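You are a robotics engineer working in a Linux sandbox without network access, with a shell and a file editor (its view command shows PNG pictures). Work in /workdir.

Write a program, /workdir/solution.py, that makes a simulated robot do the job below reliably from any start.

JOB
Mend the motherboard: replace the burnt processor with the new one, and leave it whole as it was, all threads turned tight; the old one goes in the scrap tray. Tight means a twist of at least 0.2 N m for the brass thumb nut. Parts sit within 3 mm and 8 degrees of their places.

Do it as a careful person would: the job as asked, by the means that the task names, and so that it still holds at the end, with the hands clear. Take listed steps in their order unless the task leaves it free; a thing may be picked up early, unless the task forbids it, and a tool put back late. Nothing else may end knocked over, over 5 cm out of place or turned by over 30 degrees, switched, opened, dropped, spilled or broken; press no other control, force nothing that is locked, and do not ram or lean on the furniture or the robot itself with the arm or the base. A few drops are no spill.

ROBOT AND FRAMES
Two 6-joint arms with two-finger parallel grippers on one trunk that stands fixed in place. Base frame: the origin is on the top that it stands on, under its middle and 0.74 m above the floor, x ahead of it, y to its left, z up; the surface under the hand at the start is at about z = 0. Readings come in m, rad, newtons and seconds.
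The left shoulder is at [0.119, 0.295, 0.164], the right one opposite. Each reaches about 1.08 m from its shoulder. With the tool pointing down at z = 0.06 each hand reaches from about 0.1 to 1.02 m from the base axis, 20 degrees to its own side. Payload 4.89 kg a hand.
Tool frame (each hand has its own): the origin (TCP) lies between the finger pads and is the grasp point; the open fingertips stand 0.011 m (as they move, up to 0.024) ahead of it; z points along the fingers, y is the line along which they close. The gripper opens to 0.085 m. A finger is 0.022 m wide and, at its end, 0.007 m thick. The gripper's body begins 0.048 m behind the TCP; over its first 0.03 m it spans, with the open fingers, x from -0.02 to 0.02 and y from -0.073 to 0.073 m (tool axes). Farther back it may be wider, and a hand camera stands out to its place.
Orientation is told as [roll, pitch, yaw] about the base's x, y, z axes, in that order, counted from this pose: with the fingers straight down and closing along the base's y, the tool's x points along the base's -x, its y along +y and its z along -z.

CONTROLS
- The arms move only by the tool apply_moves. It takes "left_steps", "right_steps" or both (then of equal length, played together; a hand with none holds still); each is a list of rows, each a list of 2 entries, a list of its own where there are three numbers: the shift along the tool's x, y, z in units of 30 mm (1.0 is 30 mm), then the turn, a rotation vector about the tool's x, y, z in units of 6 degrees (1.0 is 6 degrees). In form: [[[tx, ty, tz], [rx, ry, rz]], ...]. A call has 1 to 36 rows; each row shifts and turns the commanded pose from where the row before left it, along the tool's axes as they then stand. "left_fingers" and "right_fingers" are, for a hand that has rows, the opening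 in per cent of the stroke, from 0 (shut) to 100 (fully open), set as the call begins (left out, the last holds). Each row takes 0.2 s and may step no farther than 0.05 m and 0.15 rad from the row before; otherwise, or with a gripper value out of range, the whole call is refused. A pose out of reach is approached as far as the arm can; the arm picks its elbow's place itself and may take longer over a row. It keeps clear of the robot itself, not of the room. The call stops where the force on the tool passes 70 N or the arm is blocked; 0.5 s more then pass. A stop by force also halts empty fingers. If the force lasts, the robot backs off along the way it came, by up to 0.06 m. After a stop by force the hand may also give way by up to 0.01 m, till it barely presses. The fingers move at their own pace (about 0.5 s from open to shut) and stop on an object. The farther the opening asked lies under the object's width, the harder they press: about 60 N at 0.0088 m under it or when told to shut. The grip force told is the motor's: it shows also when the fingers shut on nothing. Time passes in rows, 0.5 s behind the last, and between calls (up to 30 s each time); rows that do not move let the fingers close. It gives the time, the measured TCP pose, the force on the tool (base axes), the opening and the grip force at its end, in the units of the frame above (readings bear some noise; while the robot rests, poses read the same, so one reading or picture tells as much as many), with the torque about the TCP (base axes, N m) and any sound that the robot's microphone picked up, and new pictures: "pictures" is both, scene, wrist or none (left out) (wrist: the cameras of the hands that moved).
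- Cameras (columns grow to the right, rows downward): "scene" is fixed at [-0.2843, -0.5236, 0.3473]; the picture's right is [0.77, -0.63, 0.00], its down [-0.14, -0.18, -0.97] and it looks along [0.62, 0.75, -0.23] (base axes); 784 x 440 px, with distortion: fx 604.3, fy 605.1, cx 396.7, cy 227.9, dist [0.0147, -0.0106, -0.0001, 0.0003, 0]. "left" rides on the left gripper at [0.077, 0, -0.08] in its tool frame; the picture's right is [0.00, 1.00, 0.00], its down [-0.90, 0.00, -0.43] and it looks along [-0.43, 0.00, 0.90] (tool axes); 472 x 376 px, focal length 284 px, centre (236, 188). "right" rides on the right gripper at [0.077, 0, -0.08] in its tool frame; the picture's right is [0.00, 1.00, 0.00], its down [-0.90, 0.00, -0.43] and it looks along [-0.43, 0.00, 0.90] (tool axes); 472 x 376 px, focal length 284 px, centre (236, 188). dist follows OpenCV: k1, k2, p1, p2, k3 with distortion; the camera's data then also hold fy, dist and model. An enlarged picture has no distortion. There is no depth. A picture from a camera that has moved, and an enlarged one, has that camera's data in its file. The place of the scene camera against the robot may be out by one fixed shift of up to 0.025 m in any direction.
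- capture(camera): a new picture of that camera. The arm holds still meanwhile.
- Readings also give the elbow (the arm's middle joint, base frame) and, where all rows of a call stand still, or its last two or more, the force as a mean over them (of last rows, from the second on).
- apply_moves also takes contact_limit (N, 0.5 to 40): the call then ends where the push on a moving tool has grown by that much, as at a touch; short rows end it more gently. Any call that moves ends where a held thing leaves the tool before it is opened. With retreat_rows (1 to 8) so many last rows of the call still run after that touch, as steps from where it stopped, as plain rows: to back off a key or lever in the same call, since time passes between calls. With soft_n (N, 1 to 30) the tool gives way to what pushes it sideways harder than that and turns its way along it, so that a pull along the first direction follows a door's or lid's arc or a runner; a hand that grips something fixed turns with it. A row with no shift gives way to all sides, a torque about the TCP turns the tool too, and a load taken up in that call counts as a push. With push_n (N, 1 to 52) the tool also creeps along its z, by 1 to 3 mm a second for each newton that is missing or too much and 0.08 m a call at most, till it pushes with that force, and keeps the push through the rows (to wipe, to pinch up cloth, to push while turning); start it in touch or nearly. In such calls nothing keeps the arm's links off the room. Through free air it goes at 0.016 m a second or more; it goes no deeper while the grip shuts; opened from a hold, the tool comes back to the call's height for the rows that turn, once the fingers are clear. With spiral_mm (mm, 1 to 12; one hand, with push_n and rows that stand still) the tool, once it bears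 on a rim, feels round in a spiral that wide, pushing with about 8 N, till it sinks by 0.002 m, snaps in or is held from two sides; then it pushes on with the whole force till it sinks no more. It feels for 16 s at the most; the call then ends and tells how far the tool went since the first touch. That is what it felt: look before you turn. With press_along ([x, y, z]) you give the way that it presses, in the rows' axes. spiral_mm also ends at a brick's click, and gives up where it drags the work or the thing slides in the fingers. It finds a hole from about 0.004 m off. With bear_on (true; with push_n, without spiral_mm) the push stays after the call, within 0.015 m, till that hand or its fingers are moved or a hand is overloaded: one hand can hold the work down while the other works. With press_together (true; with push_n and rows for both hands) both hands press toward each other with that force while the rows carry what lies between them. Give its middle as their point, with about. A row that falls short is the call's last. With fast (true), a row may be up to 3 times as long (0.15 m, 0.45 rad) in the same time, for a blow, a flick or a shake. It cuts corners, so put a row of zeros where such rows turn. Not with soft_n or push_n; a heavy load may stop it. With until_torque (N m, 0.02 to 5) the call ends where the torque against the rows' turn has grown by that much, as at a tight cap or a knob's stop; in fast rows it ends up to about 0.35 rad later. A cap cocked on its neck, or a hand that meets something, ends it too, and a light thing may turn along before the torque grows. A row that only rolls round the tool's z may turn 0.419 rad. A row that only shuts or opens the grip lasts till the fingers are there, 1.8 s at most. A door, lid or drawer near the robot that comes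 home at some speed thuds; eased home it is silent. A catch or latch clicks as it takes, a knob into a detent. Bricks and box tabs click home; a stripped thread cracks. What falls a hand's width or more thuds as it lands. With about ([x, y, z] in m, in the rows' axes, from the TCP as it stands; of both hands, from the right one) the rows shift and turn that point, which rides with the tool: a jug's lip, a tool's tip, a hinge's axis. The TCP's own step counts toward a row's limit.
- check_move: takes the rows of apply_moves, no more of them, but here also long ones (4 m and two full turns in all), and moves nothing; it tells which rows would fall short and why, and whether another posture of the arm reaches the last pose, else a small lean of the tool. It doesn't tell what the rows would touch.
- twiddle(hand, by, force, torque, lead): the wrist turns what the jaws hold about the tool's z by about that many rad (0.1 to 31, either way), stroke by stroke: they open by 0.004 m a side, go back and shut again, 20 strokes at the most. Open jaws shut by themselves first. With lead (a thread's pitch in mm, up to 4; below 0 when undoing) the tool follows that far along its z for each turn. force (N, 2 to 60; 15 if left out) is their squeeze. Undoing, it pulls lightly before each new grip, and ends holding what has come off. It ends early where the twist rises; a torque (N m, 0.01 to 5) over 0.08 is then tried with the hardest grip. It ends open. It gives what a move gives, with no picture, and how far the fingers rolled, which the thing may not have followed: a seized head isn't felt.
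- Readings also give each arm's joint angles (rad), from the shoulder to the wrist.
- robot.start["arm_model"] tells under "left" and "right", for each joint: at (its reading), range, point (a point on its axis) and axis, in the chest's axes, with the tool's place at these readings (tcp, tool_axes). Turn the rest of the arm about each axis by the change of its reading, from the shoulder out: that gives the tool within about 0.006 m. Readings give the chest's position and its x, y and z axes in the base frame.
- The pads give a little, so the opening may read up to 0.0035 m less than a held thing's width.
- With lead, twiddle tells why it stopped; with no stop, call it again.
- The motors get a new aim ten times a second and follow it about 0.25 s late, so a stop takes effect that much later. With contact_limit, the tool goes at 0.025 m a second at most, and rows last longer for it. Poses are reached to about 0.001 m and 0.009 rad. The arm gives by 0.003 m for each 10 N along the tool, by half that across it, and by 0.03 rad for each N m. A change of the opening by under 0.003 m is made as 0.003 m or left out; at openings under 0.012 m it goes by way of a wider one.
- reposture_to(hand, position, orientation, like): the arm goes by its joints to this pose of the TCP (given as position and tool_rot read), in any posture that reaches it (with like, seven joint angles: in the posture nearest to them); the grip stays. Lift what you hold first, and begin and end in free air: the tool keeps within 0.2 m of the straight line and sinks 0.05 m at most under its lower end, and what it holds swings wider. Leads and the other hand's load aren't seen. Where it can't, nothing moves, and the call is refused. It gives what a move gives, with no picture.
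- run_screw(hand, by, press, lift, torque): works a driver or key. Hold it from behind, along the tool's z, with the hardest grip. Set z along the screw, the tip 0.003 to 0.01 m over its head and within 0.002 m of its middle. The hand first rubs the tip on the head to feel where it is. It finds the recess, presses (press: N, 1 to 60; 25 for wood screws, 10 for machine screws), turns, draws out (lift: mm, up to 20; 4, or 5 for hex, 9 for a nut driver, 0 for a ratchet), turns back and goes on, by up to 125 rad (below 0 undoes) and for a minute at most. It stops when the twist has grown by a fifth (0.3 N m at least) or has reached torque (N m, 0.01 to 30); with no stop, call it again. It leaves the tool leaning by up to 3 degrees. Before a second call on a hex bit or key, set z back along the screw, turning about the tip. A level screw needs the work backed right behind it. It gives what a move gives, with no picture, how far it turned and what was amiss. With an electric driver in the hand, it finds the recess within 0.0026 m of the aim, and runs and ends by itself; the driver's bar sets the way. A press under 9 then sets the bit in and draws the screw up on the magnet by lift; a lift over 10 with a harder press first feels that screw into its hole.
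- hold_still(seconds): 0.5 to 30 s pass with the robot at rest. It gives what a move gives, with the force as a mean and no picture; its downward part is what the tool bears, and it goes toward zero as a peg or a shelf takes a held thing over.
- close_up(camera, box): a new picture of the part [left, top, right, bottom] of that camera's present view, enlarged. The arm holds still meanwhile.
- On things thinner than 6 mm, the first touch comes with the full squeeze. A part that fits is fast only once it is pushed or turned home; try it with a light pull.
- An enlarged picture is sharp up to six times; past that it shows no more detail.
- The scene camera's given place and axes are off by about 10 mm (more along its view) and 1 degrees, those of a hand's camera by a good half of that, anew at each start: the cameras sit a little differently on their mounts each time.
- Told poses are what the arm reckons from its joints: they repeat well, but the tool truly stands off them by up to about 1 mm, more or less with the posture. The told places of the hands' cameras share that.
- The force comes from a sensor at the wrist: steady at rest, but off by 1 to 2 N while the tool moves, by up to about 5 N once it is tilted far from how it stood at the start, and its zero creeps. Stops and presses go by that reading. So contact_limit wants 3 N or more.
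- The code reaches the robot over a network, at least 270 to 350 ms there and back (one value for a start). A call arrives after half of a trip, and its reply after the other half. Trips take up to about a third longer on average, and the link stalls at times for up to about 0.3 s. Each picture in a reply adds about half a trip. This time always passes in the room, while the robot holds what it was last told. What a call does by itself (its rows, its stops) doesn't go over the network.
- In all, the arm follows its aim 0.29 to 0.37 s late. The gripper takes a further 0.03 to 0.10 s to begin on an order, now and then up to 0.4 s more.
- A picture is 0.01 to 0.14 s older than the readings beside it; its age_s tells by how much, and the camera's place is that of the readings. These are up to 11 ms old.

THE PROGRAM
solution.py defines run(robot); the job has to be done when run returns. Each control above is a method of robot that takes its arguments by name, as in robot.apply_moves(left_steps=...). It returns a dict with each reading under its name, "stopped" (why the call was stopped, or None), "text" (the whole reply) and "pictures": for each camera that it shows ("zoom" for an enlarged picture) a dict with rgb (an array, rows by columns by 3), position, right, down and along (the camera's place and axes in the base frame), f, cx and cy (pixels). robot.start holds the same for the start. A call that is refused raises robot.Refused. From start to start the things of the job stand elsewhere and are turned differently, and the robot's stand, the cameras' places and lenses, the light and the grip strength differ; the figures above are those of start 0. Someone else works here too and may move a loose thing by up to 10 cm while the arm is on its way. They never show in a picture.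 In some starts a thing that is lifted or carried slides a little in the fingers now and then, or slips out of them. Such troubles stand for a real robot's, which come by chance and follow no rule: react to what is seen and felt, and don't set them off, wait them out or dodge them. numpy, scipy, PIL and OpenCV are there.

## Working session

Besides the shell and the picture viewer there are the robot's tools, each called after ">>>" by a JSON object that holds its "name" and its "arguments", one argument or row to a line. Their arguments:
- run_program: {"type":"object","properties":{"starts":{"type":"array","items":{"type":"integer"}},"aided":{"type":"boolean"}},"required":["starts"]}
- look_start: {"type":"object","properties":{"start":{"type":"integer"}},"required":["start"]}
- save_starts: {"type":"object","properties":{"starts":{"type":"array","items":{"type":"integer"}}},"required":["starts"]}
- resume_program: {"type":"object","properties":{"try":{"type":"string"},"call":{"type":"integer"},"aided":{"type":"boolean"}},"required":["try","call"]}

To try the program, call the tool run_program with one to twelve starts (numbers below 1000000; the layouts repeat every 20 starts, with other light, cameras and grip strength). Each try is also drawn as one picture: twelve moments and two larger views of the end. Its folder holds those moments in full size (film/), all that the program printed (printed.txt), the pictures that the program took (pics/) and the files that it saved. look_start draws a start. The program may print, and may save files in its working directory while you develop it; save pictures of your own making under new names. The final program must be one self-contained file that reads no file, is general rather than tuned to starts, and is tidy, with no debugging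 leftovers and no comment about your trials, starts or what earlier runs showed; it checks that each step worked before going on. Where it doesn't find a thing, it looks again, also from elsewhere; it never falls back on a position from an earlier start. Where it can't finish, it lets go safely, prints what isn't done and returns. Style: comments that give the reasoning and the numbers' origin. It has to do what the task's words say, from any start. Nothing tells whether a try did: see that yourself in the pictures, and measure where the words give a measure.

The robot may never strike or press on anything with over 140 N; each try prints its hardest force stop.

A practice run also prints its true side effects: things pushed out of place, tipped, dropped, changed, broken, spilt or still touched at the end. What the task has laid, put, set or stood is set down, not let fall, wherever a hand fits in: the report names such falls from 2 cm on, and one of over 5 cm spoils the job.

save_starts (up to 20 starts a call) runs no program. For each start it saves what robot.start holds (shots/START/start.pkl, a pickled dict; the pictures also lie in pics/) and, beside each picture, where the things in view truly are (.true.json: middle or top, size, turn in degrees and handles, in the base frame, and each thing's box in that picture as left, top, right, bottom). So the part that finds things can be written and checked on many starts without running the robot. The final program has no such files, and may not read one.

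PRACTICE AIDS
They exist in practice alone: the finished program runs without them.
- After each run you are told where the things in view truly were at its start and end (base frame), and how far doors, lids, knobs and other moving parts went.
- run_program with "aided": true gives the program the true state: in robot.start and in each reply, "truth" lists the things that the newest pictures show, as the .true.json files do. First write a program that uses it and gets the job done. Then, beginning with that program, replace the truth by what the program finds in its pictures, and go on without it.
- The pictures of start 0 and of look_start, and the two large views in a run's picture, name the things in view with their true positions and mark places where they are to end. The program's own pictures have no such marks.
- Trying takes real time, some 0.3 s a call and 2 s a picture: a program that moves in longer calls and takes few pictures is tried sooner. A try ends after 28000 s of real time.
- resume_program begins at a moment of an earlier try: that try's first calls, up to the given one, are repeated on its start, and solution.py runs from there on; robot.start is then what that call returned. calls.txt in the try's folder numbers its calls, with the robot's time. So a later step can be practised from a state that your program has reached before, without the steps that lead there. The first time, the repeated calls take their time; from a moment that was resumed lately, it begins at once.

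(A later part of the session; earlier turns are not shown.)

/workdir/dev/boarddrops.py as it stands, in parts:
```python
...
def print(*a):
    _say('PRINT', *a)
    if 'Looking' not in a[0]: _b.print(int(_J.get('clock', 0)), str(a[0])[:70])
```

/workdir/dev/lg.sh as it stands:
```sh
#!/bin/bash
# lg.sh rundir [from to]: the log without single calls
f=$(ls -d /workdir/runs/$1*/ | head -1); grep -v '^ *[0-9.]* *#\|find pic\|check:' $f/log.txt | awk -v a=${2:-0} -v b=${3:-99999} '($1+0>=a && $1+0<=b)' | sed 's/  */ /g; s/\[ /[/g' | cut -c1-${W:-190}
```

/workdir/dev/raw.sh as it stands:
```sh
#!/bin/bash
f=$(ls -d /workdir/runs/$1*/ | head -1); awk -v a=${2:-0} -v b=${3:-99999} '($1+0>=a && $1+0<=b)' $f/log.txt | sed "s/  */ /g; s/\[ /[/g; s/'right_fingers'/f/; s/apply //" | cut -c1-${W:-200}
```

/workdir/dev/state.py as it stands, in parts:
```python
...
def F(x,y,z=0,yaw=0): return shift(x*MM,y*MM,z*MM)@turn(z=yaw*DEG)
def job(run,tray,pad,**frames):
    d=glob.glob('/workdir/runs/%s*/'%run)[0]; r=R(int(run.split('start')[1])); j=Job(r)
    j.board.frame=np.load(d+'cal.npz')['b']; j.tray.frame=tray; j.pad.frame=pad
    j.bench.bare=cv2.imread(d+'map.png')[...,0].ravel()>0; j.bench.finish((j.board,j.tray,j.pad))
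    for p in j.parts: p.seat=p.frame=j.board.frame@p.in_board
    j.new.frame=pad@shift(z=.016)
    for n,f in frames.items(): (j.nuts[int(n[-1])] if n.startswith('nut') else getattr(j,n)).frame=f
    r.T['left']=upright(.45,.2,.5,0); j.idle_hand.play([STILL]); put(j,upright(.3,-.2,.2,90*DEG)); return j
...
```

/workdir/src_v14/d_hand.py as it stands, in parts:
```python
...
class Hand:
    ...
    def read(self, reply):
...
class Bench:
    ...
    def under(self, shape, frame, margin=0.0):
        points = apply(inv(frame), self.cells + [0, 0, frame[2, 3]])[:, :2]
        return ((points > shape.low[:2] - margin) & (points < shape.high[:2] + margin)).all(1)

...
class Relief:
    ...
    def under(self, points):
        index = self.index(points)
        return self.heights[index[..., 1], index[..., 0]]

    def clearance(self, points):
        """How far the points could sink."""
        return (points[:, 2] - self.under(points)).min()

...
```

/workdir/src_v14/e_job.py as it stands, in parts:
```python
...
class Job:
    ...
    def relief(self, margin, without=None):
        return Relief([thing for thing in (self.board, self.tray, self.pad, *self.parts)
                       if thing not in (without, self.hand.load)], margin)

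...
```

```bash
cd /workdir && W=200 dev/raw.sh "066*465" 2545 2780 | grep -v "find\|check:" | head -120
```

```text
2554.8 #1385 31 [542.4 -461.8 51.9] [0.5 25.1 -172.8] F [0.3, 2.0, -0.1] Mz -0.1 gap 39.9 45.6 
2558.0 #1386 11 {'contact_limit': 5} [542.3 -461.8 33.3] [-0.1 25.1 -173.6] F [0.1, 0.7, 0.7] Mz -0.04 gap 39.9 45.9 >> stopped in row 11 (right hand): the force on the tool changed by as much as was 
2559.3 #1387 1 {f: 61.1} [542.3 -461.8 33.3] [-0.1 25.1 -173.6] F [0.3, 0.9, 0.3] Mz -0.03 gap 51.6 0.1 
2561.0 #1388 4 [542.4 -461.8 58.4] [-0.1 25.1 -173.6] F [0.1, 1.4, 0.3] Mz -0.07 gap 51.6 0.1 
2561.0 LOCATE new processor
2561.0 PRINT Looking for the new processor.
2570.4 #1391 36 {f: 100.0} [228.9 -116.2 404.9] [-0.1 10.4 -19.4] F [-0.1, 0.5, 1.6] Mz 0.04 gap 85.2 0.0 
2575.8 #1392 22 {f: 100.0} [549.9 -450.1 250.3] [-0.1 -0.2 90. ] F [-0.1, 1.8, 1.2] Mz 0.03 gap 85.2 0.1 
2575.8 #1393 capture 
2575.8 SUSPECTS pic 1393 [[567, -459, 0]] T [567 -459 3] y7.0 t180
2584.4 #1396 23 {f: 100.0} [567.2 -459.4 110. ] [-0.2 -0.2 -30. ] F [-0.7, 1.3, 0.0] Mz 0.02 gap 85.2 0.1 
2584.4 #1397 close_up [99, 76, 369, 291] 
2589.6 #1400 15 {f: 100.0} [566. -459. 110.] [0. 0.4 30.2] F [-0.5, 1.1, 0.6] Mz 0.02 gap 85.2 0.0 
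2589.6 #1401 close_up [108, 80, 377, 294] 
2599.1 #1404 36 {f: 100.0} [504.6 -458.6 77.6] [-0.4 33.1 -166.8] F [0.7, 2.0, 0.4] Mz -0.12 gap 85.2 0.0 
2601.0 #1405 5 {f: 100.0} [503.9 -458.2 90.1] [0.2 35.1 -179.9] F [1.3, 2.1, 0.0] Mz -0.15 gap 85.2 0.2 
2601.0 #1406 close_up [137, 82, 341, 245] 
2601.0 INSPECT new processor True at [567. -459. -0.] pic 1406 best mid [566.9 -458.6 2.3] tilt 180 col 1.00 met 0.81 t 4 took mid [567. -459. 2.] tilt 180 T [567 -459 3] y7.0 t180
2601.0 SET_RIGHT new processor
2601.0 TAKE_STOCK new processor
2601.0 LOCATE clamp bar
2614.2 #1409 36 {f: 100.0} [461.3 -402.3 77.2] [0.1 1.2 22.5] F [0.2, 1.5, 0.8] Mz 0.04 gap 85.2 0.1 
2616.2 #1410 5 {f: 100.0} [459. -399.5 96.7] [-0.3 0.2 29.1] F [-0.4, 1.2, 0.9] Mz 0.02 gap 85.2 0.1 
2616.2 #1411 close_up [107, 70, 367, 277] 
2616.2 SIGHT clamp bar True [459.7 -399.9 0.1][0.1 -0. -60.8] T [460 -400 5] y-151.0 t180
2616.2 LOCATE heat sink
2621.5 #1414 15 {f: 100.0} [463.6 -530.2 103.3] [-0.2 -0.3 90. ] F [-0.4, 0.7, 0.9] Mz 0.01 gap 85.2 0.0 
2621.5 #1415 close_up [161, 124, 317, 248] 
2621.5 SIGHT heat sink True [463.5 -530.1 0.3][0.1 -0. -0. ] T [460 -530 13] y-90.0 t0
2631.3 #1418 34 {f: 61.2} [567.2 -455.4 62.6] [-0.3 -29.8 -82.7] F [0.5, 1.6, 0.3] Mz -0.02 gap 52.5 0.0 
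2632.7 #1419 2 [565.6 -455.4 52.6] [0.3 -30.3 -82.9] F [0.8, 1.4, 1.5] Mz -0.04 gap 52.5 0.0 
2635.1 #1420 7 {'contact_limit': 5} [566.8 -455.2 27.1] [-0.3 -29.8 -83.2] F [0.7, 2.8, 0.4] Mz -0.02 gap 52.5 0.1 
2636.6 #1421 1 {f: 35.3} [566.8 -455.1 27.3] [-0.3 -29.8 -83.2] F [0.5, 2.3, 1.7] Mz -0.03 gap 39.9 45.8 
2638.3 #1422 4 [566.8 -455.2 38.6] [-0.3 -29.8 -83.2] F [0.3, 2.1, -0.3] Mz -0.02 gap 39.9 45.7 
2638.3 FREE_PLACE new processor
2638.3 FREE_PLACE new processor
2638.3 PLACE [557.6 -460.3 19.8][-7.3 124.8 3.8]
2638.3 SET_DOWN new processor
2649.6 #1443 9 [566.6 -454.6 49. ] [0.4 0.2 -83.3] F [0.3, 0.8, 0.5] Mz 0.03 gap 39.9 45.9 
2655.5 #1445 23 [541.8 -462.5 52.7] [0.2 24.7 -173.1] F [0.6, 1.7, -0.1] Mz -0.09 gap 39.9 45.3 
2658.7 #1446 11 {'contact_limit': 5} [541.7 -461.6 35. ] [0.1 24.7 -173.1] F [0.4, 1.1, 1.0] Mz -0.04 gap 39.9 46.2 >> stopped in row 11 (right hand): the force on the tool changed by as much as was a
2660.1 #1447 1 {f: 61.1} [541.8 -462.7 34.7] [0.1 24.7 -173.1] F [0.6, 1.3, 0.2] Mz -0.05 gap 51.6 0.0 
2661.8 #1448 4 [541.7 -462.1 59.3] [0.1 24.7 -173.1] F [0.5, 1.5, 0.4] Mz -0.09 gap 51.6 0.0 
2661.8 LOCATE new processor
2661.8 PRINT Looking for the new processor.
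2671.3 #1451 36 {f: 100.0} [249.6 -139. 404.5] [0.1 9.3 -11.9] F [-0.2, 1.9, 1.0] Mz 0.07 gap 85.2 0.0 
2676.4 #1452 21 {f: 100.0} [548.6 -450.5 249.7] [0.3 0.1 89.9] F [0.0, 1.0, 1.0] Mz 0.03 gap 85.2 0.0 
2676.4 #1453 capture 
2676.4 SUSPECTS pic 1453 [[565, -458, 0]] T [566 -459 3] y-83.0 t180
2685.3 #1456 23 {f: 100.0} [565.8 -458.1 110.2] [0.2 -0.1 -30.2] F [0.4, 1.7, 0.8] Mz 0.01 gap 85.2 0.0 
2685.3 #1457 close_up [97, 76, 367, 291] 
2690.5 #1460 15 {f: 100.0} [565.7 -457.9 110.1] [-0.2 0.1 30. ] F [-0.4, 1.0, -0.1] Mz 0.01 gap 85.2 0.0 
2690.5 #1461 close_up [108, 77, 378, 292] 
2700.0 #1464 36 {f: 100.0} [502.1 -458.2 78.1] [-0.3 32.9 -166.6] F [1.2, 1.4, 0.6] Mz -0.06 gap 85.2 0.1 
2702.0 #1465 5 {f: 100.0} [502.7 -458.3 90. ] [0.2 34.7 -179.8] F [0.3, 1.7, 0.1] Mz -0.14 gap 85.2 0.0 
2702.0 #1466 close_up [136, 81, 341, 245] 
2702.0 INSPECT new processor True at [565. -458. -0.] pic 1466 best mid [565.3 -458.7 3. ] tilt 180 col 1.00 met 0.79 t 4 took mid [565. -459. 3.] tilt 180 T [566 -459 3] y-83.0 t180
2702.0 SET_RIGHT new processor
2702.0 TAKE_STOCK new processor
2702.0 LOCATE clamp bar
2715.7 #1469 36 {f: 100.0} [461.3 -402.2 77.2] [-0.1 0.8 22.5] F [1.4, 1.1, 0.4] Mz 0.01 gap 85.2 0.0 
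2717.7 #1470 5 {f: 100.0} [459.8 -399.4 97.5] [0.2 0.1 29.6] F [-0.3, 0.9, 0.5] Mz 0.01 gap 85.2 0.0 
2717.7 #1471 close_up [107, 68, 368, 276] 
2717.7 SIGHT clamp bar True [459.5 -400.2 0.1][0.1 -0. -60.8] T [460 -400 5] y-151.0 t180
2717.7 LOCATE heat sink
2723.1 #1474 15 {f: 100.0} [463.1 -530.8 103. ] [0. -0.3 89.9] F [0.0, 1.4, 0.8] Mz 0.01 gap 85.2 0.0 
2723.1 #1475 close_up [159, 125, 315, 249] 
2723.1 SIGHT heat sink True [459.8 -530. 0.3][0.2 -0. -0.1] T [460 -530 13] y-90.0 t0
2732.9 #1478 33 {f: 61.2} [565.5 -456.3 61.7] [0.1 -30.2 -83.8] F [0.8, 2.0, 0.9] Mz -0.04 gap 52.5 0.2 
2734.2 #1479 2 [564.4 -456.4 51.1] [0.1 -29.7 -83.2] F [0.7, 2.6, 0.8] Mz -0.03 gap 52.5 0.2 
2736.4 #1480 6 {'contact_limit': 5} [565.1 -456.4 26.4] [0. -30.2 -83.8] F [1.3, 2.2, 1.0] Mz -0.09 gap 52.5 0.0 
2737.8 #1481 1 {f: 35.3} [565.2 -456.4 26.7] [0. -30.2 -83.8] F [1.5, 2.4, 1.3] Mz -0.09 gap 39.9 46.0 
2739.5 #1482 4 [565.8 -456.4 38. ] [0.1 -30.2 -83.8] F [0.0, 1.7, 0.2] Mz -0.01 gap 39.9 45.9 
2739.5 FREE_PLACE new processor
2739.5 FREE_PLACE new processor
2739.5 PLACE [557.6 -460.3 19.8][89.7 100. 52.1]
2739.5 SET_DOWN new processor
2751.5 #1504 9 [565.1 -455.7 45.9] [-0.1 0. -83.6] F [0.4, 1.2, 0.4] Mz 0.02 gap 39.9 45.7 
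2757.4 #1506 23 [542.9 -462.7 51.6] [-0.2 24.8 -173.9] F [1.1, 1.3, -0.6] Mz -0.06 gap 39.9 46.1 
2760.6 #1507 11 {'contact_limit': 5} [542.5 -461.1 33.2] [0.3 25.3 -173.7] F [0.2, 1.7, 1.1] Mz -0.06 gap 39.9 46.3 >> stopped in row 11 (right hand): the force on the tool changed by as much as was a
2762.0 #1508 1 {f: 61.1} [542.6 -461.2 33.2] [-0.3 25.3 -173.9] F [0.7, 1.3, 1.1] Mz -0.05 gap 51.6 0.0 
2763.8 #1509 4 [542.6 -461.3 58.2] [-0.2 25.3 -173.9] F [0.8, 1.8, -0.2] Mz -0.1 gap 51.6 0.0 
2763.8 LOCATE new processor
2763.8 PRINT Looking for the new processor.
2773.3 #1512 36 {f: 100.0} [231. -115. 405.] [-0.6 10.7 -19.8] F [0.2, 0.2, 0.8] Mz 0.05 gap 85.2 0.0 
2778.7 #1513 22 {f: 100.0} [550.6 -448.9 249.8] [-0.1 -0.1 90.1] F [-0.1, 0.9, 1.1] Mz 0.04 gap 85.2 0.1 
2778.7 #1514 capture 
2778.7 SUSPECTS pic 1514 [[567, -458, 0]] T [567 -459 3] y-173.0 t180
```

```bash
cd /workdir && W=220 dev/raw.sh "066*465" 2638 2650 | head -60; cat dev/raw.sh; cat dev/state.py; cat src/d_hand.py
```

```text
2638.3 #1422 4 [566.8 -455.2 38.6] [-0.3 -29.8 -83.2] F [0.3, 2.1, -0.3] Mz -0.02 gap 39.9 45.7 
2638.3 FREE_PLACE new processor
2638.3 check: right hand would fall short: row 7, 8 (row 7: the arm would meet the robot's body; short by 0.0 m and 0.838 rad; no clear posture 
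2638.3 check: right hand would fall short: row 11, 12 (row 11: the arm would meet the robot's body; short by 0.0 m and 0.384 rad; no clear postu
2638.3 check: right hand would fall short: row 11, 12 (row 11: joint 3 at its end (1 is at the shoulder); short by 0.001 m and 0.489 rad; no cle
2638.3 check: right hand would fall short: row 11, 12 (row 11: the arm would meet the robot's body; short by 0.0 m and 0.541 rad; no clear postu
2638.3 check: right hand would fall short: row 11, 12 (row 11: joint 3 at its end (1 is at the shoulder); short by 0.0 m and 0.628 rad; no clear
2638.3 check: right hand would fall short: row 11, 12 (row 11: the arm would meet the robot's body; short by 0.0 m and 0.611 rad; no clear postu
2638.3 check: right hand would fall short: row 11, 12 (row 11: joint 3 at its end (1 is at the shoulder); short by 0.002 m and 0.576 rad; no cle
2638.3 check: right hand would fall short: row 7, 8 (row 7: the arm would meet the robot's body; short by 0.0 m and 0.785 rad; no clear posture 
2638.3 check: right hand would fall short: row 11, 12 (row 11: the arm would meet the robot's body; short by 0.0 m and 0.768 rad; no clear postu
2638.3 check: right hand would fall short: row 11, 12 (row 11: the arm would meet the robot's body; short by 0.0 m and 0.419 rad; no clear postu
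2638.3 check: right hand would fall short: row 11, 12 (row 11: joint 3 at its end (1 is at the shoulder); short by 0.001 m and 0.384 rad; no cle
2638.3 check: right hand would fall short: row 11, 12 (row 11: the arm would meet the robot's body; short by 0.0 m and 0.244 rad; no clear postu
2638.3 check: right hand would fall short: row 11, 12 (row 11: joint 3 at its end (1 is at the shoulder); short by 0.002 m and 0.209 rad; no cle
2638.3 check: right hand would fall short: row 11, 12 (row 11: the arm would meet the robot's body; short by 0.0 m and 0.82 rad; no clear postur
2638.3 check: right hand would fall short: row 12, 13, 14 (row 12: joint 3 at its end (1 is at the shoulder); short by 0.04 m and 0.192 rad; no 
2638.3 check: right hand would fall short: row 12 (row 12: joint 3 at its end (1 is at the shoulder); short by 0.046 m and 0.017 rad; no clear p
2638.3 check: right hand would fall short: row 9, 10 (row 9: the arm would meet the other arm; short by 0.0 m and 0.785 rad; another posture of 
2638.3 check: right hand would fall short: row 11, 12 (row 11: the arm would meet the other arm; short by 0.02 m and 0.07 rad; another posture o
2638.3 FREE_PLACE new processor
2638.3 PLACE [557.6 -460.3 19.8][-7.3 124.8 3.8]
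2638.3 SET_DOWN new processor
2649.6 #1443 9 [566.6 -454.6 49. ] [0.4 0.2 -83.3] F [0.3, 0.8, 0.5] Mz 0.03 gap 39.9 45.9 
#!/bin/bash
f=$(ls -d /workdir/runs/$1*/ | head -1); awk -v a=${2:-0} -v b=${3:-99999} '($1+0>=a && $1+0<=b)' $f/log.txt | sed "s/  */ /g; s/\[ /[/g; s/'right_fingers'/f/; s/apply //" | cut -c1-${W:-200}
"""a Job on a fake robot with a run's bench map"""
import os,sys,pickle,glob,time
exec(''.join(open(f).read() for f in sorted(glob.glob('/workdir/src/[a-z]_*.py'))))
np.set_printoptions(precision=3,suppress=True,linewidth=170)
def six(T): return '%s %s'%(np.round(T[:3,3]*1e3,1),np.round(rotation_vector(T)/DEG,1))
class R:
    Refused=KeyError
    def __init__(s,k):
        st=pickle.load(open('/workdir/shots/%d/start.pkl'%(k%20),'rb'))
        s.start=st; s.rep=dict(st); s.T={k:pose(Rotation.from_euler('xyz',st[k+'_tool_rot']).as_matrix(),st[k+'_position'])@DOWN for k in ('left','right')}; s.t=0; s.log=[]
    def apply_moves(s,**k):
        for side in ('left','right'):
            rows=k.get(side+'_steps',[]); assert len(rows)<=36
            for a,b in rows:
                s.T[side]=s.T[side]@twist(np.r_[np.array(a)*.03,np.array(b)*6*DEG])
            s.rep[side+'_position']=s.T[side][:3,3]; s.rep[side+'_tool_rot']=Rotation.from_matrix((s.T[side]@DOWN)[:3,:3]).as_euler('xyz')
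            x,y=apply(s.T[side],[0,0,-.242])[:2]-[.06,-.42]
            if side=='right': s.rep['right_joint angles']=[0]*6+[wrap(np.arctan2(y,x)-np.arcsin(min(.134/np.hypot(x,y),1))-yaw_of(s.T[side]@DOWN))]
            if side+'_fingers' in k: s.rep[side+'_finger_gap']=k[side+'_fingers']*.00085+getattr(s,'squeeze',0)
        return dict(s.rep,stopped=None,text='')
    def check_move(s,**k): return dict(text='every row is in reach')
_close=Job.close_on
def _close2(self,w,sq=HARD_GRIP): self.robot.squeeze=min(sq,w); r=_close(self,w,sq); return r
Job.close_on=_close2
_rel=Hand.release
def _rel2(self,g): self.robot.squeeze=0; _rel(self,g)
Hand.release=_rel2
def F(x,y,z=0,yaw=0): return shift(x*MM,y*MM,z*MM)@turn(z=yaw*DEG)
def job(run,tray,pad,**frames):
    d=glob.glob('/workdir/runs/%s*/'%run)[0]; r=R(int(run.split('start')[1])); j=Job(r)
    j.board.frame=np.load(d+'cal.npz')['b']; j.tray.frame=tray; j.pad.frame=pad
    j.bench.bare=cv2.imread(d+'map.png')[...,0].ravel()>0; j.bench.finish((j.board,j.tray,j.pad))
    for p in j.parts: p.seat=p.frame=j.board.frame@p.in_board
    j.new.frame=pad@shift(z=.016)
    for n,f in frames.items(): (j.nuts[int(n[-1])] if n.startswith('nut') else getattr(j,n)).frame=f
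    r.T['left']=upright(.45,.2,.5,0); j.idle_hand.play([STILL]); put(j,upright(.3,-.2,.2,90*DEG)); return j
def put(j,T): j.robot.T['right']=T; j.hand.play([STILL])
def trace(*names):
    for n in names:
        def mk(n,f):
            def g(self,*a,**k):
                t=time.process_time(); r=f(self,*a,**k)
                show=lambda x: six(x) if isinstance(x,np.ndarray) and x.shape==(4,4) else six(x.tool@DOWN)+' w%.0f'%(x.width*1e3) if isinstance(x,Grasp) else getattr(x,'name',x)
                print('  ',n,*[show(x) for x in a if not isinstance(x,list)],'->',show(r),'%.1fs'%(time.process_time()-t)); return r
            return g
        setattr(Job,n,mk(n,getattr(Job,n)))
# ---------------------------------------------------------------------------- the hand

class Dropped(Exception):
    """What the hand held has left it."""


STILL = [[0, 0, 0], [0, 0, 0]]
OPEN = 0.085
ROW_SHIFT, ROW_TURN, ROW_ROLL = 0.045, 0.14, 0.41    # just under what a row may do
WRIST_RANGE = 2.9                                    # of the last joint's 3.05 rad either way
UPPER_ARM, FOREARM, WRIST_LINK, WRIST_TO_TCP = 0.425, 0.392, 0.1, 0.242     # from arm_model
ARM_SECTION = np.r_[[-Z], np.c_[circle(1, count=8), np.zeros(8)]] * 0.06    # its links are 0.12 m thick


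class Hand:
    """One arm. Moves are planned from the measured pose, so errors do not add up."""

    def __init__(self, robot, side):
        self.robot, self.side = robot, side
        model = robot.start['arm_model'][side]
        shoulder = np.array(model['point'][0])
        self.shoulder = shoulder + robot.start['chest position']
        self.base = self.shoulder[:2]
        self.wrist_offset = (np.array(model['point'][-1]) - shoulder) @ model['axis'][1]
        self.asked = None       # the opening last asked for
        self.load = None        # the part that is held
        self.snapped = False    # a push fit has been heard to go home
        self.read(robot.start)

    def read(self, reply):
        def reading(name):
            return np.array(reply[f'{self.side}_{name}'])

        self.reply = reply
        axes = Rotation.from_euler('xyz', reading('tool_rot')).as_matrix()
        self.tool = pose(axes, reading('position')) @ DOWN
        self.force = reading('wrist_force')
        self.gap, self.wrist = float(reading('finger_gap')), reading('joint angles')[-1]
        self.snapped |= any('snap' in line for line in reply['text'].splitlines() if 'heard' in line)
        # Without a thing between them, the fingers reach the opening that was asked for.
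        if self.load and self.gap < self.asked + 1.2 * MM:
            self.load = None
            raise Dropped

    def reach(self, places):
        """How far places are from the first joint's axis."""
        return np.linalg.norm(places[..., :2] - self.base, axis=-1)

    def heading(self, tool):
        """The first joint's angle at a pose."""
        x, y = apply(tool, -WRIST_TO_TCP * Z)[:2] - self.base
        return np.arctan2(y, x) - np.arcsin(np.clip(self.wrist_offset / np.hypot(x, y), -1, 1))

    def wrist_at(self, goal):
        """The last joint's angle at a pose: it takes up what the first joint turns."""
        there, here = (self.heading(tool) - yaw_of(tool @ DOWN) for tool in (goal, self.tool))
        return wrap(self.wrist + there - here)

    def elbow_axis(self, tool):
        heading = self.heading(tool)
        return np.array([-np.sin(heading), np.cos(heading), 0])

    def locks(self, tool, margin=35 * DEG):
        """Whether the tool leans to within a margin of the elbow's axis, where the wrist locks."""
        return abs(tool[:3, 2] @ self.elbow_axis(tool)) > np.cos(margin)

    def arm_skin(self, tool):
        """Points on the wrist and forearm at a pose. The robot itself keeps them off its own base."""
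        axis, third = self.elbow_axis(tool), apply(tool, -WRIST_TO_TCP * Z)
        second = third - WRIST_LINK * unit(np.cross(tool[:3, 2], axis))
        first = second - self.wrist_offset * axis
        reach, way = np.linalg.norm(first - self.shoulder), unit(first - self.shoulder)
        ahead = (UPPER_ARM ** 2 - FOREARM ** 2 + reach ** 2) / (2 * reach)
        aside = np.sqrt(max(UPPER_ARM ** 2 - ahead ** 2, 0))
        elbow = self.shoulder + ahead * way + aside * np.cross(way, axis)
        links = (third, second, 3), (second, first, 3), (first, elbow, 8)
        middles = np.concatenate([np.linspace(*link) for link in links])
        points = (middles[:, None] + ARM_SECTION).reshape(-1, 3)
        return np.r_[[third], points[self.reach(points) > 0.22]]

    def turning(self, goal):
        """A function from the share of the way to the tool's axes, and the whole angle. The turn
        goes the way round that keeps the wrist within its range."""
        start = self.tool
        spin = wrap(yaw_of(goal @ DOWN) - yaw_of(start @ DOWN))
        spin -= 2 * np.pi * round((self.wrist_at(goal) - self.wrist + spin) / (2 * np.pi))
        lean = rotation_vector(turn(z=-spin) @ goal @ inv(start))
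        return (lambda share: (turn(z=share * spin) @ turn(*share * lean) @ start)[:3, :3],
                abs(spin) + np.linalg.norm(lean))

    def stations(self, places, shares, angle, step):
        """Rows of (x, y, z, share of the turn) from here through the places.
        A place that is given twice makes a pause, so that the corner there is not cut."""
        result = [np.r_[self.tool[:3, 3], 0]]
        for station in np.c_[places, shares]:
            leg = station - result[-1]
            count = int(max(np.linalg.norm(leg[:3]) / step, leg[3] * angle / ROW_TURN) - 1e-6) + 1
            result += list(np.linspace(result[-1], station, count + 1)[1:])
        return np.array(result[1:])

    def through(self, places, shares, goal, step=ROW_SHIFT):
        """Row poses from here through the places, turned by those shares of the way to the goal."""
        axes_at, angle = self.turning(goal)
        return [pose(axes_at(share), place) for *place, share in self.stations(places, shares, angle, step)]

    def line(self, goal, step=ROW_SHIFT):
        return self.through([goal[:3, 3]], [1], goal, step)

    def rows(self, path):
        rows, at = [], self.tool
        for goal in path:
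            step = inv(at) @ goal
            moved, turned = np.round(step[:3, 3], 4), rotation_vector(step)    # the robot rounds so
            rows.append([(moved / 0.03).tolist(), (turned / (6 * DEG)).tolist()])
            at = at @ twist(np.r_[moved, turned])
        return rows

    def play(self, rows, gap=None, **options):
        if gap is not None:
            self.asked = gap
            options[f'{self.side}_fingers'] = float(np.clip(100 * gap / OPEN, 0, 100))
        self.read(self.robot.apply_moves(**{f'{self.side}_steps': rows}, **options))
        return not self.reply['stopped']

    def follow(self, path, gap=None, **options):
        """True if the tool got to the path's end. A row that falls short reports no stop.
        Of a long path, each further call first makes up what the last one has left."""
        for first in range(0, max(len(path) - 1, 1), 34):
            part = path[first:first + 35]
            if not (self.play(self.rows(part) + [STILL], gap, **options)
                    and self.is_at(part[-1], 12 * MM, ROW_TURN)):
                return False
        return True

    def is_at(self, goal, length, angle):
        error = inv(self.tool) @ goal
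        return np.linalg.norm(error[:3, 3]) < length and np.linalg.norm(rotation_vector(error)) < angle

    def move(self, goal, step=ROW_SHIFT, **options):
        return self.follow(self.line(goal, step), **options)

    def rise(self, height, **options):
        """Straight up to that height of the TCP, unless it is higher already."""
        return self.move(shift(z=max(height - self.tool[2, 3], 0)) @ self.tool, **options)

    def settle(self, goal):
        """Take out what friction in the joints has left of a move."""
        for _ in range(3):
            if not self.is_at(goal, 0.3 * MM, 0.25 * DEG):
                self.move(goal, contact_limit=8)

    def set_gap(self, gap):
        self.play([STILL], gap)

    def release(self, gap):
        self.load = None
        self.set_gap(gap)

    def roll(self, angle, sink=0.0, **options):
        """Turn about the fingers' direction (clockwise from above), sinking evenly meanwhile."""
        count = max(1, int(np.ceil(abs(angle) / ROW_ROLL)))
        depths = np.diff(np.round(np.linspace(0, sink, count + 1), 4))
        return self.play([[[0, 0, float(depth / 0.03)], [0, 0, float(angle / count / (6 * DEG))]]
                          for depth in depths], **options)

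    def can_follow(self, path):
        """The check takes longer rows than a move, so every few poses will do."""
        path = path[::-(len(path) // 16 + 1)][::-1]
        text = self.robot.check_move(**{f'{self.side}_steps': self.rows(path)})['text']
        return 'every row is in reach' in text

    def can_reach(self, goal, *beyond):
        """Whether the arm can go to the goal from straight above, and on from there."""
        if abs(self.wrist_at(goal)) > WRIST_RANGE:
            return False
        height = max(self.tool[2, 3], goal[2, 3])
        places = [[*self.tool[:2, 3], height], [*goal[:2, 3], height], goal[:3, 3]]
        return self.can_follow(self.through(places, [0, 1, 1], goal, step=0.3)[::-3][::-1] + list(beyond))


class Eye:
    """The hand's camera."""

    def __init__(self, robot, hand):
        self.robot, self.hand = robot, hand
        self.mount_error = np.eye(4)
        self.bench_chroma = None
        self.whole = self.view(robot.start['pictures'][hand.side])
        self.mount = inv(hand.tool) @ self.whole.told

    def view(self, picture):
        return View(picture, self.hand.tool, self.hand.gap, self.mount_error, self.bench_chroma)

    def wide(self):
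        return self.view(self.robot.capture(camera=self.hand.side)['pictures'][self.hand.side])

    def close(self, shape, frame, margin):
        """An enlarged picture of a shape and so much of its surroundings."""
        return self.enlarged(apply(frame, shape.corners(margin)))

    def enlarged(self, points):
        camera = self.hand.tool @ self.mount @ self.mount_error
        size = self.whole.size
        pixels = self.whole.project(apply(inv(camera), points))
        low, high = np.clip(pixels.min(0), 0, size), np.clip(pixels.max(0), 0, size)
        extent = size * max(((high - low) / size).max(), 1 / 5)
        corner = np.clip((low + high - extent) / 2, 0, size - extent)
        reply = self.robot.close_up(camera=self.hand.side,
                                    box=[int(v) for v in np.r_[corner, corner + extent]])
        return self.view(reply['pictures']['zoom'])


OVER_LEAFLET = 0.3          # it is 0.265 m tall


class Bench:
    """A map of the bench in 1 cm cells: where it is bare, and how far tall things are."""
    CELL = 0.01

    def __init__(self):
        self.axes = np.arange(-0.15, 0.9, self.CELL), np.arange(-1.0, 1.0, self.CELL)
        self.form = tuple(map(len, self.axes))
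        self.cells = lattice(*self.axes, [0])
        self.bare = np.zeros(len(self.cells), bool)
        self.clearance = self.heights = self.low = self.high = None

    def add(self, view):
        seen = view.shows(self.cells)
        column, row = np.round(view.pixels(self.cells[seen])).astype(int).T
        self.bare[seen] |= view.colours()[row, column, COLOURS.index('bench')] > 0.5

    def under(self, shape, frame, margin=0.0):
        points = apply(inv(frame), self.cells + [0, 0, frame[2, 3]])[:, :2]
        return ((points > shape.low[:2] - margin) & (points < shape.high[:2] + margin)).all(1)

    def distance_from(self, mask):
        return ndimage.distance_transform_edt(~mask.reshape(self.form), sampling=self.CELL).ravel()

    def finish(self, low_things):
        """What is neither bare nor one of these things counts as tall: the leaflet, the robot's
        own parts, and all that was not seen."""
        top = self.cells[ndimage.binary_opening(self.bare.reshape(self.form), np.ones((3, 3))).ravel()]
        self.low, self.high = top.min(0), top.max(0)
        tall = ~self.bare
        for thing in low_things:
            tall &= ~self.under(thing.shape, thing.frame, 0.025)
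        tall = ndimage.binary_opening(tall.reshape(self.form), np.ones((3, 3)))
        self.clearance = self.distance_from(tall) - self.distance_from(~tall)
        # The leaflet is a tent that faces the robot: its front rises by 2.5 in 1, its ends are upright.
        depth = ndimage.distance_transform_edt(tall, sampling=(self.CELL, 10 * self.CELL))
        self.heights = np.minimum(2.5 * depth.ravel(), OVER_LEAFLET)

    def index(self, places):
        """The number of the cell at each place."""
        index = np.round((np.asarray(places)[..., :2] - self.cells[0, :2]) / self.CELL).astype(int)
        return np.ravel_multi_index((index[..., 0], index[..., 1]), self.form, mode='clip')

    def room(self, places):
        """The distance from each place to the nearest tall thing; below zero within one."""
        return self.clearance[self.index(places)]

    def simple_way(self, a, b, tolls):
        """The way with one bend along which the cells' tolls add up least."""
        bends, cost = np.r_[[(a + b) / 2], self.cells[::7, :2]], 0
        for end in (a, b):
            leg = np.linspace(end, bends, 16)
            cost += tolls[self.index(leg)].mean(0) * np.linalg.norm(bends - end, axis=1)
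        return a, bends[cost.argmin()], b

    def winding_way(self, a, b, tolls):
        """The same with any number of bends. It is sought from cell to cell, in up to knight's moves."""
        tree, way, last = KDTree(self.cells), [self.index(a)], self.index(b)
        moves = tree.sparse_distance_matrix(tree, 2.3 * self.CELL, output_type='coo_matrix')
        _, onward = dijkstra(moves.multiply(tolls), indices=last, return_predecessors=True)
        while way[-1] != last:
            way.append(onward[way[-1]])
        return a, *cv2.approxPolyDP(np.float32(self.cells[way, :2]), self.CELL, False)[1:-1, 0], b

    def overhang(self, points):
        """How far the points reach over the bench's back or ends, where there are walls.
        A cable duct stands out from the back wall, from about 0.15 m up."""
        x, y, z = points.T
        return np.max([x + 0.05 * (z > 0.13) - self.high[0], y - self.high[1], self.low[1] - y])

    def intrusion(self, points):
        """How far the points reach into the tall things; -2 cm if they keep well off."""
        return max(-self.room(points[points[:, 2] < OVER_LEAFLET]).min(initial=0.02), self.overhang(points))

    def is_free(self, points, margin=-5 * MM):
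        """Whether the points keep off the walls, and so high over the tall things."""
        under = self.heights[self.index(points)]
        return (self.overhang(points) < self.CELL / 2
                and ((under == 0) | (points[:, 2] > under + margin)).all())


class Relief:
    """How high the known things stand, each made wider by a margin (below zero: narrower)."""
    CELL, CORNER, SIZE = 2 * MM, np.array([-0.15, -1.0]), np.array([500, 1000])

    def __init__(self, things, margin):
        heights = np.zeros(self.SIZE[::-1], np.float32)
        hulls = [apply(thing.frame, hull) for thing in things for hull in thing.body.hulls]
        for hull in sorted(hulls, key=lambda hull: hull[:, 2].max()):
            cv2.fillConvexPoly(heights, cv2.convexHull(self.index(hull)), hull[:, 2].max())
        size = 2 * round(abs(margin) / self.CELL) + 1
        self.heights = (cv2.dilate if margin > 0 else cv2.erode)(heights, np.ones((size, size), np.uint8))

    def index(self, points):
        index = np.round((points[..., :2] - self.CORNER) / self.CELL)
        return np.clip(index, 0, self.SIZE - 1).astype(np.int32)

    def under(self, points):
        index = self.index(points)
        return self.heights[index[..., 1], index[..., 0]]

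    def clearance(self, points):
        """How far the points could sink."""
        return (points[:, 2] - self.under(points)).min()

    def is_clear(self, points, height):
        """Whether the points are that high over any thing; the bare bench does not count."""
        under = self.under(points)
        return ((under == 0) | (points[:, 2] > under + height)).all()
```

```bash
cd /workdir && grep -n "2638.3" runs/066_start465/log.txt | head -40; sed -n 268,338p src/e_job.py
```

```text
1255:2638.3    #1422 apply 4  [ 566.8 -455.2   38.6] [ -0.3 -29.8 -83.2] F [0.3, 2.1, -0.3] Mz -0.02 gap 39.9 45.7 
1256:2638.3 FREE_PLACE new processor
1257:2638.3    check: right hand would fall short: row 7, 8 (row 7: the arm would meet the robot's body; short by 0.0 m and 0.838 rad; no clear posture 
1258:2638.3    check: right hand would fall short: row 11, 12 (row 11: the arm would meet the robot's body; short by 0.0 m and 0.384 rad; no clear postu
1259:2638.3    check: right hand would fall short: row 11, 12 (row 11: joint 3 at its end (1 is at the shoulder); short by 0.001 m and 0.489 rad; no cle
1260:2638.3    check: right hand would fall short: row 11, 12 (row 11: the arm would meet the robot's body; short by 0.0 m and 0.541 rad; no clear postu
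1261:2638.3    check: right hand would fall short: row 11, 12 (row 11: joint 3 at its end (1 is at the shoulder); short by 0.0 m and 0.628 rad; no clear
1262:2638.3    check: right hand would fall short: row 11, 12 (row 11: the arm would meet the robot's body; short by 0.0 m and 0.611 rad; no clear postu
1263:2638.3    check: right hand would fall short: row 11, 12 (row 11: joint 3 at its end (1 is at the shoulder); short by 0.002 m and 0.576 rad; no cle
1264:2638.3    check: right hand would fall short: row 7, 8 (row 7: the arm would meet the robot's body; short by 0.0 m and 0.785 rad; no clear posture 
1265:2638.3    check: right hand would fall short: row 11, 12 (row 11: the arm would meet the robot's body; short by 0.0 m and 0.768 rad; no clear postu
1266:2638.3    check: right hand would fall short: row 11, 12 (row 11: the arm would meet the robot's body; short by 0.0 m and 0.419 rad; no clear postu
1267:2638.3    check: right hand would fall short: row 11, 12 (row 11: joint 3 at its end (1 is at the shoulder); short by 0.001 m and 0.384 rad; no cle
1268:2638.3    check: right hand would fall short: row 11, 12 (row 11: the arm would meet the robot's body; short by 0.0 m and 0.244 rad; no clear postu
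1269:2638.3    check: right hand would fall short: row 11, 12 (row 11: joint 3 at its end (1 is at the shoulder); short by 0.002 m and 0.209 rad; no cle
1270:2638.3    check: right hand would fall short: row 11, 12 (row 11: the arm would meet the robot's body; short by 0.0 m and 0.82 rad; no clear postur
1271:2638.3    check: right hand would fall short: row 12, 13, 14 (row 12: joint 3 at its end (1 is at the shoulder); short by 0.04 m and 0.192 rad; no 
1272:2638.3    check: right hand would fall short: row 12 (row 12: joint 3 at its end (1 is at the shoulder); short by 0.046 m and 0.017 rad; no clear p
1273:2638.3    check: right hand would fall short: row 9, 10 (row 9: the arm would meet the other arm; short by 0.0 m and 0.785 rad; another posture of 
1274:2638.3    check: right hand would fall short: row 11, 12 (row 11: the arm would meet the other arm; short by 0.02 m and 0.07 rad; another posture o
1275:2638.3 FREE_PLACE new processor
1276:2638.3   PLACE [ 557.6 -460.3   19.8][ -7.3 124.8   3.8]
1277:2638.3 SET_DOWN new processor
            if (self.bench.room(middle) > -0.02         # the leaflet has pictures of the parts
                    and all(np.linalg.norm(pixel - other) > 0.014 * view.scale(frame) for other in known)):
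                known.append(pixel)
                places.append(np.r_[middle[:2], apply(frame, shape.corners())[:, 2].min()])
        return places[:3]

    def places_to_search(self, thing, near):
        """Look over the bench, twice, and give the places where a thing may lie. Suspects within
        near of its last place come before that place, the others after it. Then come the places
        round it, for a wide view misses a dark thing that leans among the board's dark parts."""
        def rank(place):
            return 1 if place is last else 2 * (np.linalg.norm((place - last)[:2]) > near)

        last = np.r_[thing.middle()[:2], np.clip(thing.frame[2, 3], 0, 0.03)]
        ring = [last + [*way, 0] for way in circle(0.05, count=6)]
        for yaw in (90, 0):
            tried = []
            for lookout in self.lookouts(last, yaw * DEG):
                there = self.hand.can_reach(lookout) and self.travel(lookout, OPEN)
                places = self.suspects(thing, self.eye.wide()) if there else []
                for place in sorted(places + [last], key=rank) + ring:
                    if all(np.linalg.norm((place - other)[:2]) > 0.018 for other in tried):
                        tried.append(place)
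                        yield place

    def locate(self, thing):
        """Make sure of a thing's pose, searching farther and farther if it is not as it was."""
        if not thing.doubtful and thing.is_upright() and self.sight(thing, thing.frame):
            return
        print(f'Looking for the {thing.name}.')
        near = 0.04 if thing.doubtful else np.inf       # what fell lies near; what was moved, anywhere
        thing.doubtful, fits = True, []
        for place in self.places_to_search(thing, near):
            fits += self.inspect(thing, place)
            if any(merit(fit) > 0.95 for fit in fits):      # a poorer one counts only if no better is found
                break
        if not fits:
            raise Trouble(f'cannot find the {thing.name}')
        frame = max(fits, key=merit).frame
        if thing in self.nuts:
            # An upright nut fits better that way up by 0.19 or more, but an overturned one may do so
            # by 0.07. A round thing's x is free: take the level one.
            frame = max(fits, key=lambda fit: merit(fit) + 0.12 * (fit.frame[2, 2] < -0.7)).frame
            frame = frame @ turn(z=np.arctan2(-frame[2, 0], frame[2, 1]))
        thing.frame, thing.doubtful = frame, False
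        if thing.is_upright() and frame[2, 3] < 2 * MM:
            thing.frame = shift(*frame[:2, 3]) @ turn(z=yaw_of(frame))      # flat on the bench

    def lookouts(self, near, yaw):
        """Poses for wide views of the bench, the nearest first."""
        places = lattice(np.arange(0.1, 0.7, 0.05), np.arange(-0.8, 0.5, 0.05))
        usable = (self.bench.room(places) > ROOM - 0.02) & self.within_reach(places)
        chosen = []
        for place in sorted(places[usable], key=lambda place: np.linalg.norm(place - near[:2])):
            if all(np.linalg.norm(place - other) > 0.14 for other in chosen):
                chosen.append(place)
        return [upright(*place, 0.25, yaw) for place in chosen]

    def hovers(self, place, height):
        """Poses that look at a place from different sides and from that height over it. Beside a tall
        thing the tool has to lean, or else to stay above it."""
        outward = place[:2] - self.hand.base
        over = self.hand.base + outward * max(1, (INNER_REACH + 0.01) / np.linalg.norm(outward))
        for (lean, least), yaw in product(((0, 0), (35, 0), (-25, 0), (0, OVER_LEAFLET + 0.02)),
                                          (90, -30, 180, -90, 30, 135)):
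            hover = upright(*over, place[2], yaw * DEG) @ turn(y=lean * DEG) @ shift(z=-height)
            hover[2, 3] = max(hover[2, 3], least, self.safe_heights([hover], OPEN)[0])
            if self.intrusions(hover, hand_skin(OPEN)).max() <= 0 and self.hand.can_reach(hover):
                yield hover

    # ------------------------------------------------------------------------ getting about
```

```bash
cd /workdir && W=200 dev/lg.sh "066*466" 2540 6200 | grep  "PLACE\|INSPECT\|DROP\|slipped\|no way" | awk '{print}' | sed 's/INSPECT burnt processor//' | cut -c1-190 | head -150 | grep -v "FREE_PLACE" | awk 'NR<=24 || NR>=70'; grep -c "FREE_PLACE burnt" runs/066_start466/log.txt
```

```text
2558.9 PRINT DROP burnt processor [167.9 -74.3 50.4][-0.1 0.2 33.9]
2560.3 PRINT The burnt processor has slipped out of the fingers.
2599.7  True at [179. -98. 0.] pic 1181 best mid [178.7 -98.2 4.2] tilt 175 col 0.60 met 0.83 t 4 took mid [179. -98. 4.] tilt 175 T [179 -99 4] y123.0 t175
2637.8 PLACE [151.4 -112.2 20.3][-116.5 -34.6 19.8]
2679.6  True at [148. -105. 0.] pic 1219 best mid [147.1 -103.9 2.4] tilt 180 col 0.62 met 0.86 t 3 took mid [147. -104. 2.] tilt 180 T [147 -104 3] y124.0 t180
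2715.4 PLACE [150. -110. 6.][114.2 -139.2 0. ]
2755.7  True at [152. -110. 0.] pic 1258 best mid [150.2 -109.2 2.7] tilt 180 col 0.66 met 0.89 t 4 took mid [150. -109. 3.] tilt 180 T [150 -110 3] y-12.0 t180
2790.2 PLACE [150. -110. 6.][114. -139.3 -0. ]
2826.2  True at [150. -111. 0.] pic 1297 best mid [149.7 -110.3 2.5] tilt 180 col 0.64 met 0.88 t 5 took mid [150. -110. 3.] tilt 180 T [150 -111 3] y-11.0 t180
2862.4 PLACE [150.5 -107.6 19.8][-15.1 -154.5 80.5]
2905.1  True at [150. -116. 0.] pic 1336 best mid [149.3 -115.4 2.5] tilt 180 col 0.65 met 0.83 t 5 took mid [149. -115. 2.] tilt 180 T [149 -116 3] y-101.0 t180
2941.4 PLACE [150.5 -107.6 19.8][124.5 -11.9 -6.2]
2983.7  True at [149. -116. 0.] pic 1375 best mid [148.7 -115.7 2.4] tilt 180 col 0.65 met 0.90 t 4 took mid [149. -116. 2.] tilt 180 T [149 -116 3] y170.0 t180
3018.7 PLACE [150.5 -107.6 19.8][124.5 -11.6 -6. ]
3060.6  True at [148. -116. 0.] pic 1414 best mid [148.4 -115.1 2.7] tilt 180 col 0.63 met 0.87 t 4 took mid [148. -115. 3.] tilt 180 T [148 -115 3] y80.0 t180
3095.5 PLACE [150.4 -107.6 19.8][84.5 -100.7 44. ]
3137.3  True at [151. -117. 0.] pic 1453 best mid [148.8 -115.8 2.5] tilt 180 col 0.65 met 0.86 t 4 took mid [149. -116. 3.] tilt 180 T [149 -116 3] y-11.0 t180
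3171.6 PLACE [150.5 -107.6 19.8][-14.4 -154.7 80.6]
3213.4  True at [149. -115. 0.] pic 1492 best mid [149. -114.4 2.8] tilt 180 col 0.65 met 0.88 t 4 took mid [149. -114. 3.] tilt 180 T [149 -115 3] y-100.0 t180
3248.6 PLACE [150.4 -107.6 19.8][103.4 86.9 -53.9]
3253.1 PRINT The burnt processor has slipped out of the fingers.
3292.7  True at [156. -110. 0.] pic 1532 best mid [156. -110.5 2.8] tilt 180 col 0.64 met 0.82 t 4 took mid [156. -110. 3.] tilt 180 T [156 -111 3] y-124.0 t180
3326.9 PLACE [149.5 -137.6 19.8][104.5 -86. 54.4]
3368.5  True at [152. -147. 0.] pic 1577 best mid [151.6 -145.9 2.5] tilt 180 col 0.64 met 0.88 t 4 took mid [152. -146. 3.] tilt 180 T [151 -146 3] y-169.0 t180
5036.5 PLACE [150.3 -107.6 19.8][124.8 -7.1 -3.7]
5078.4  True at [151. -116. 0.] pic 2468 best mid [149.3 -115.7 2.8] tilt 180 col 0.65 met 0.79 t 4 took mid [149. -116. 3.] tilt 180 T [149 -116 3] y84.0 t180
5113.5 PLACE [150.3 -107.6 19.8][-8.2 -157. 81.8]
5155.4  True at [149. -116. 0.] pic 2508 best mid [149.5 -115.9 2.1] tilt 180 col 0.64 met 0.89 t 4 took mid [150. -116. 2.] tilt 180 T [150 -116 3] y-6.0 t180
5190.0 PLACE [150.3 -107.6 19.8][-8.2 -157. 81.8]
5231.4  True at [149. -116. 0.] pic 2547 best mid [149.2 -115.8 2.5] tilt 180 col 0.62 met 0.84 t 4 took mid [149. -116. 2.] tilt 180 T [149 -116 3] y-95.0 t180
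5266.4 PLACE [150.2 -107.6 19.8][98.8 90.6 -51.5]
5308.4  True at [149. -116. 0.] pic 2587 best mid [148.9 -115.8 2.4] tilt 180 col 0.64 met 0.88 t 4 took mid [149. -116. 2.] tilt 180 T [149 -116 3] y174.0 t180
5343.4 PLACE [150.3 -107.6 19.8][124.8 -7.2 -3.8]
5385.0  True at [152. -115. 0.] pic 2627 best mid [149.7 -114.3 2.4] tilt 180 col 0.64 met 0.79 t 3 took mid [150. -114. 2.] tilt 180 T [150 -115 3] y85.0 t180
5419.1 PLACE [150.2 -107.6 19.8][-7.7 -157.2 81.9]
5461.0  True at [151. -117. 0.] pic 2667 best mid [149.6 -116.1 2.3] tilt 180 col 0.65 met 0.84 t 4 took mid [150. -116. 2.] tilt 180 T [149 -116 3] y-5.0 t180
83
```

```bash
cd /workdir && cat > /tmp/t1.py <<'E'
exec(open('/workdir/dev/state.py').read())
j=job('066_start465',F(250,-320,0,0),F(17,-188,0,14),sink=F(460,-530),bar=F(460,-400,0,-61),nut0=F(370,-470),nut1=F(351,-381),fan=F(220,130),old=F(252,-323,4))
b=j.bench
img=np.dstack([b.bare.reshape(b.form)*255,np.clip(b.clearance.reshape(b.form)*1000,0,255),(j.relief(0).under(b.cells)>0).reshape(b.form)*255]).astype(np.uint8)
img=cv2.resize(img[::-1,::-1],None,fx=5,fy=5,interpolation=cv2.INTER_NEAREST)
cv2.imwrite('/workdir/pics/m.png',img); print(b.low,b.high)
E
python3 /tmp/t1.py
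```

```text
[-0.09 -0.66  0.  ] [0.68 0.64 0.  ]
```

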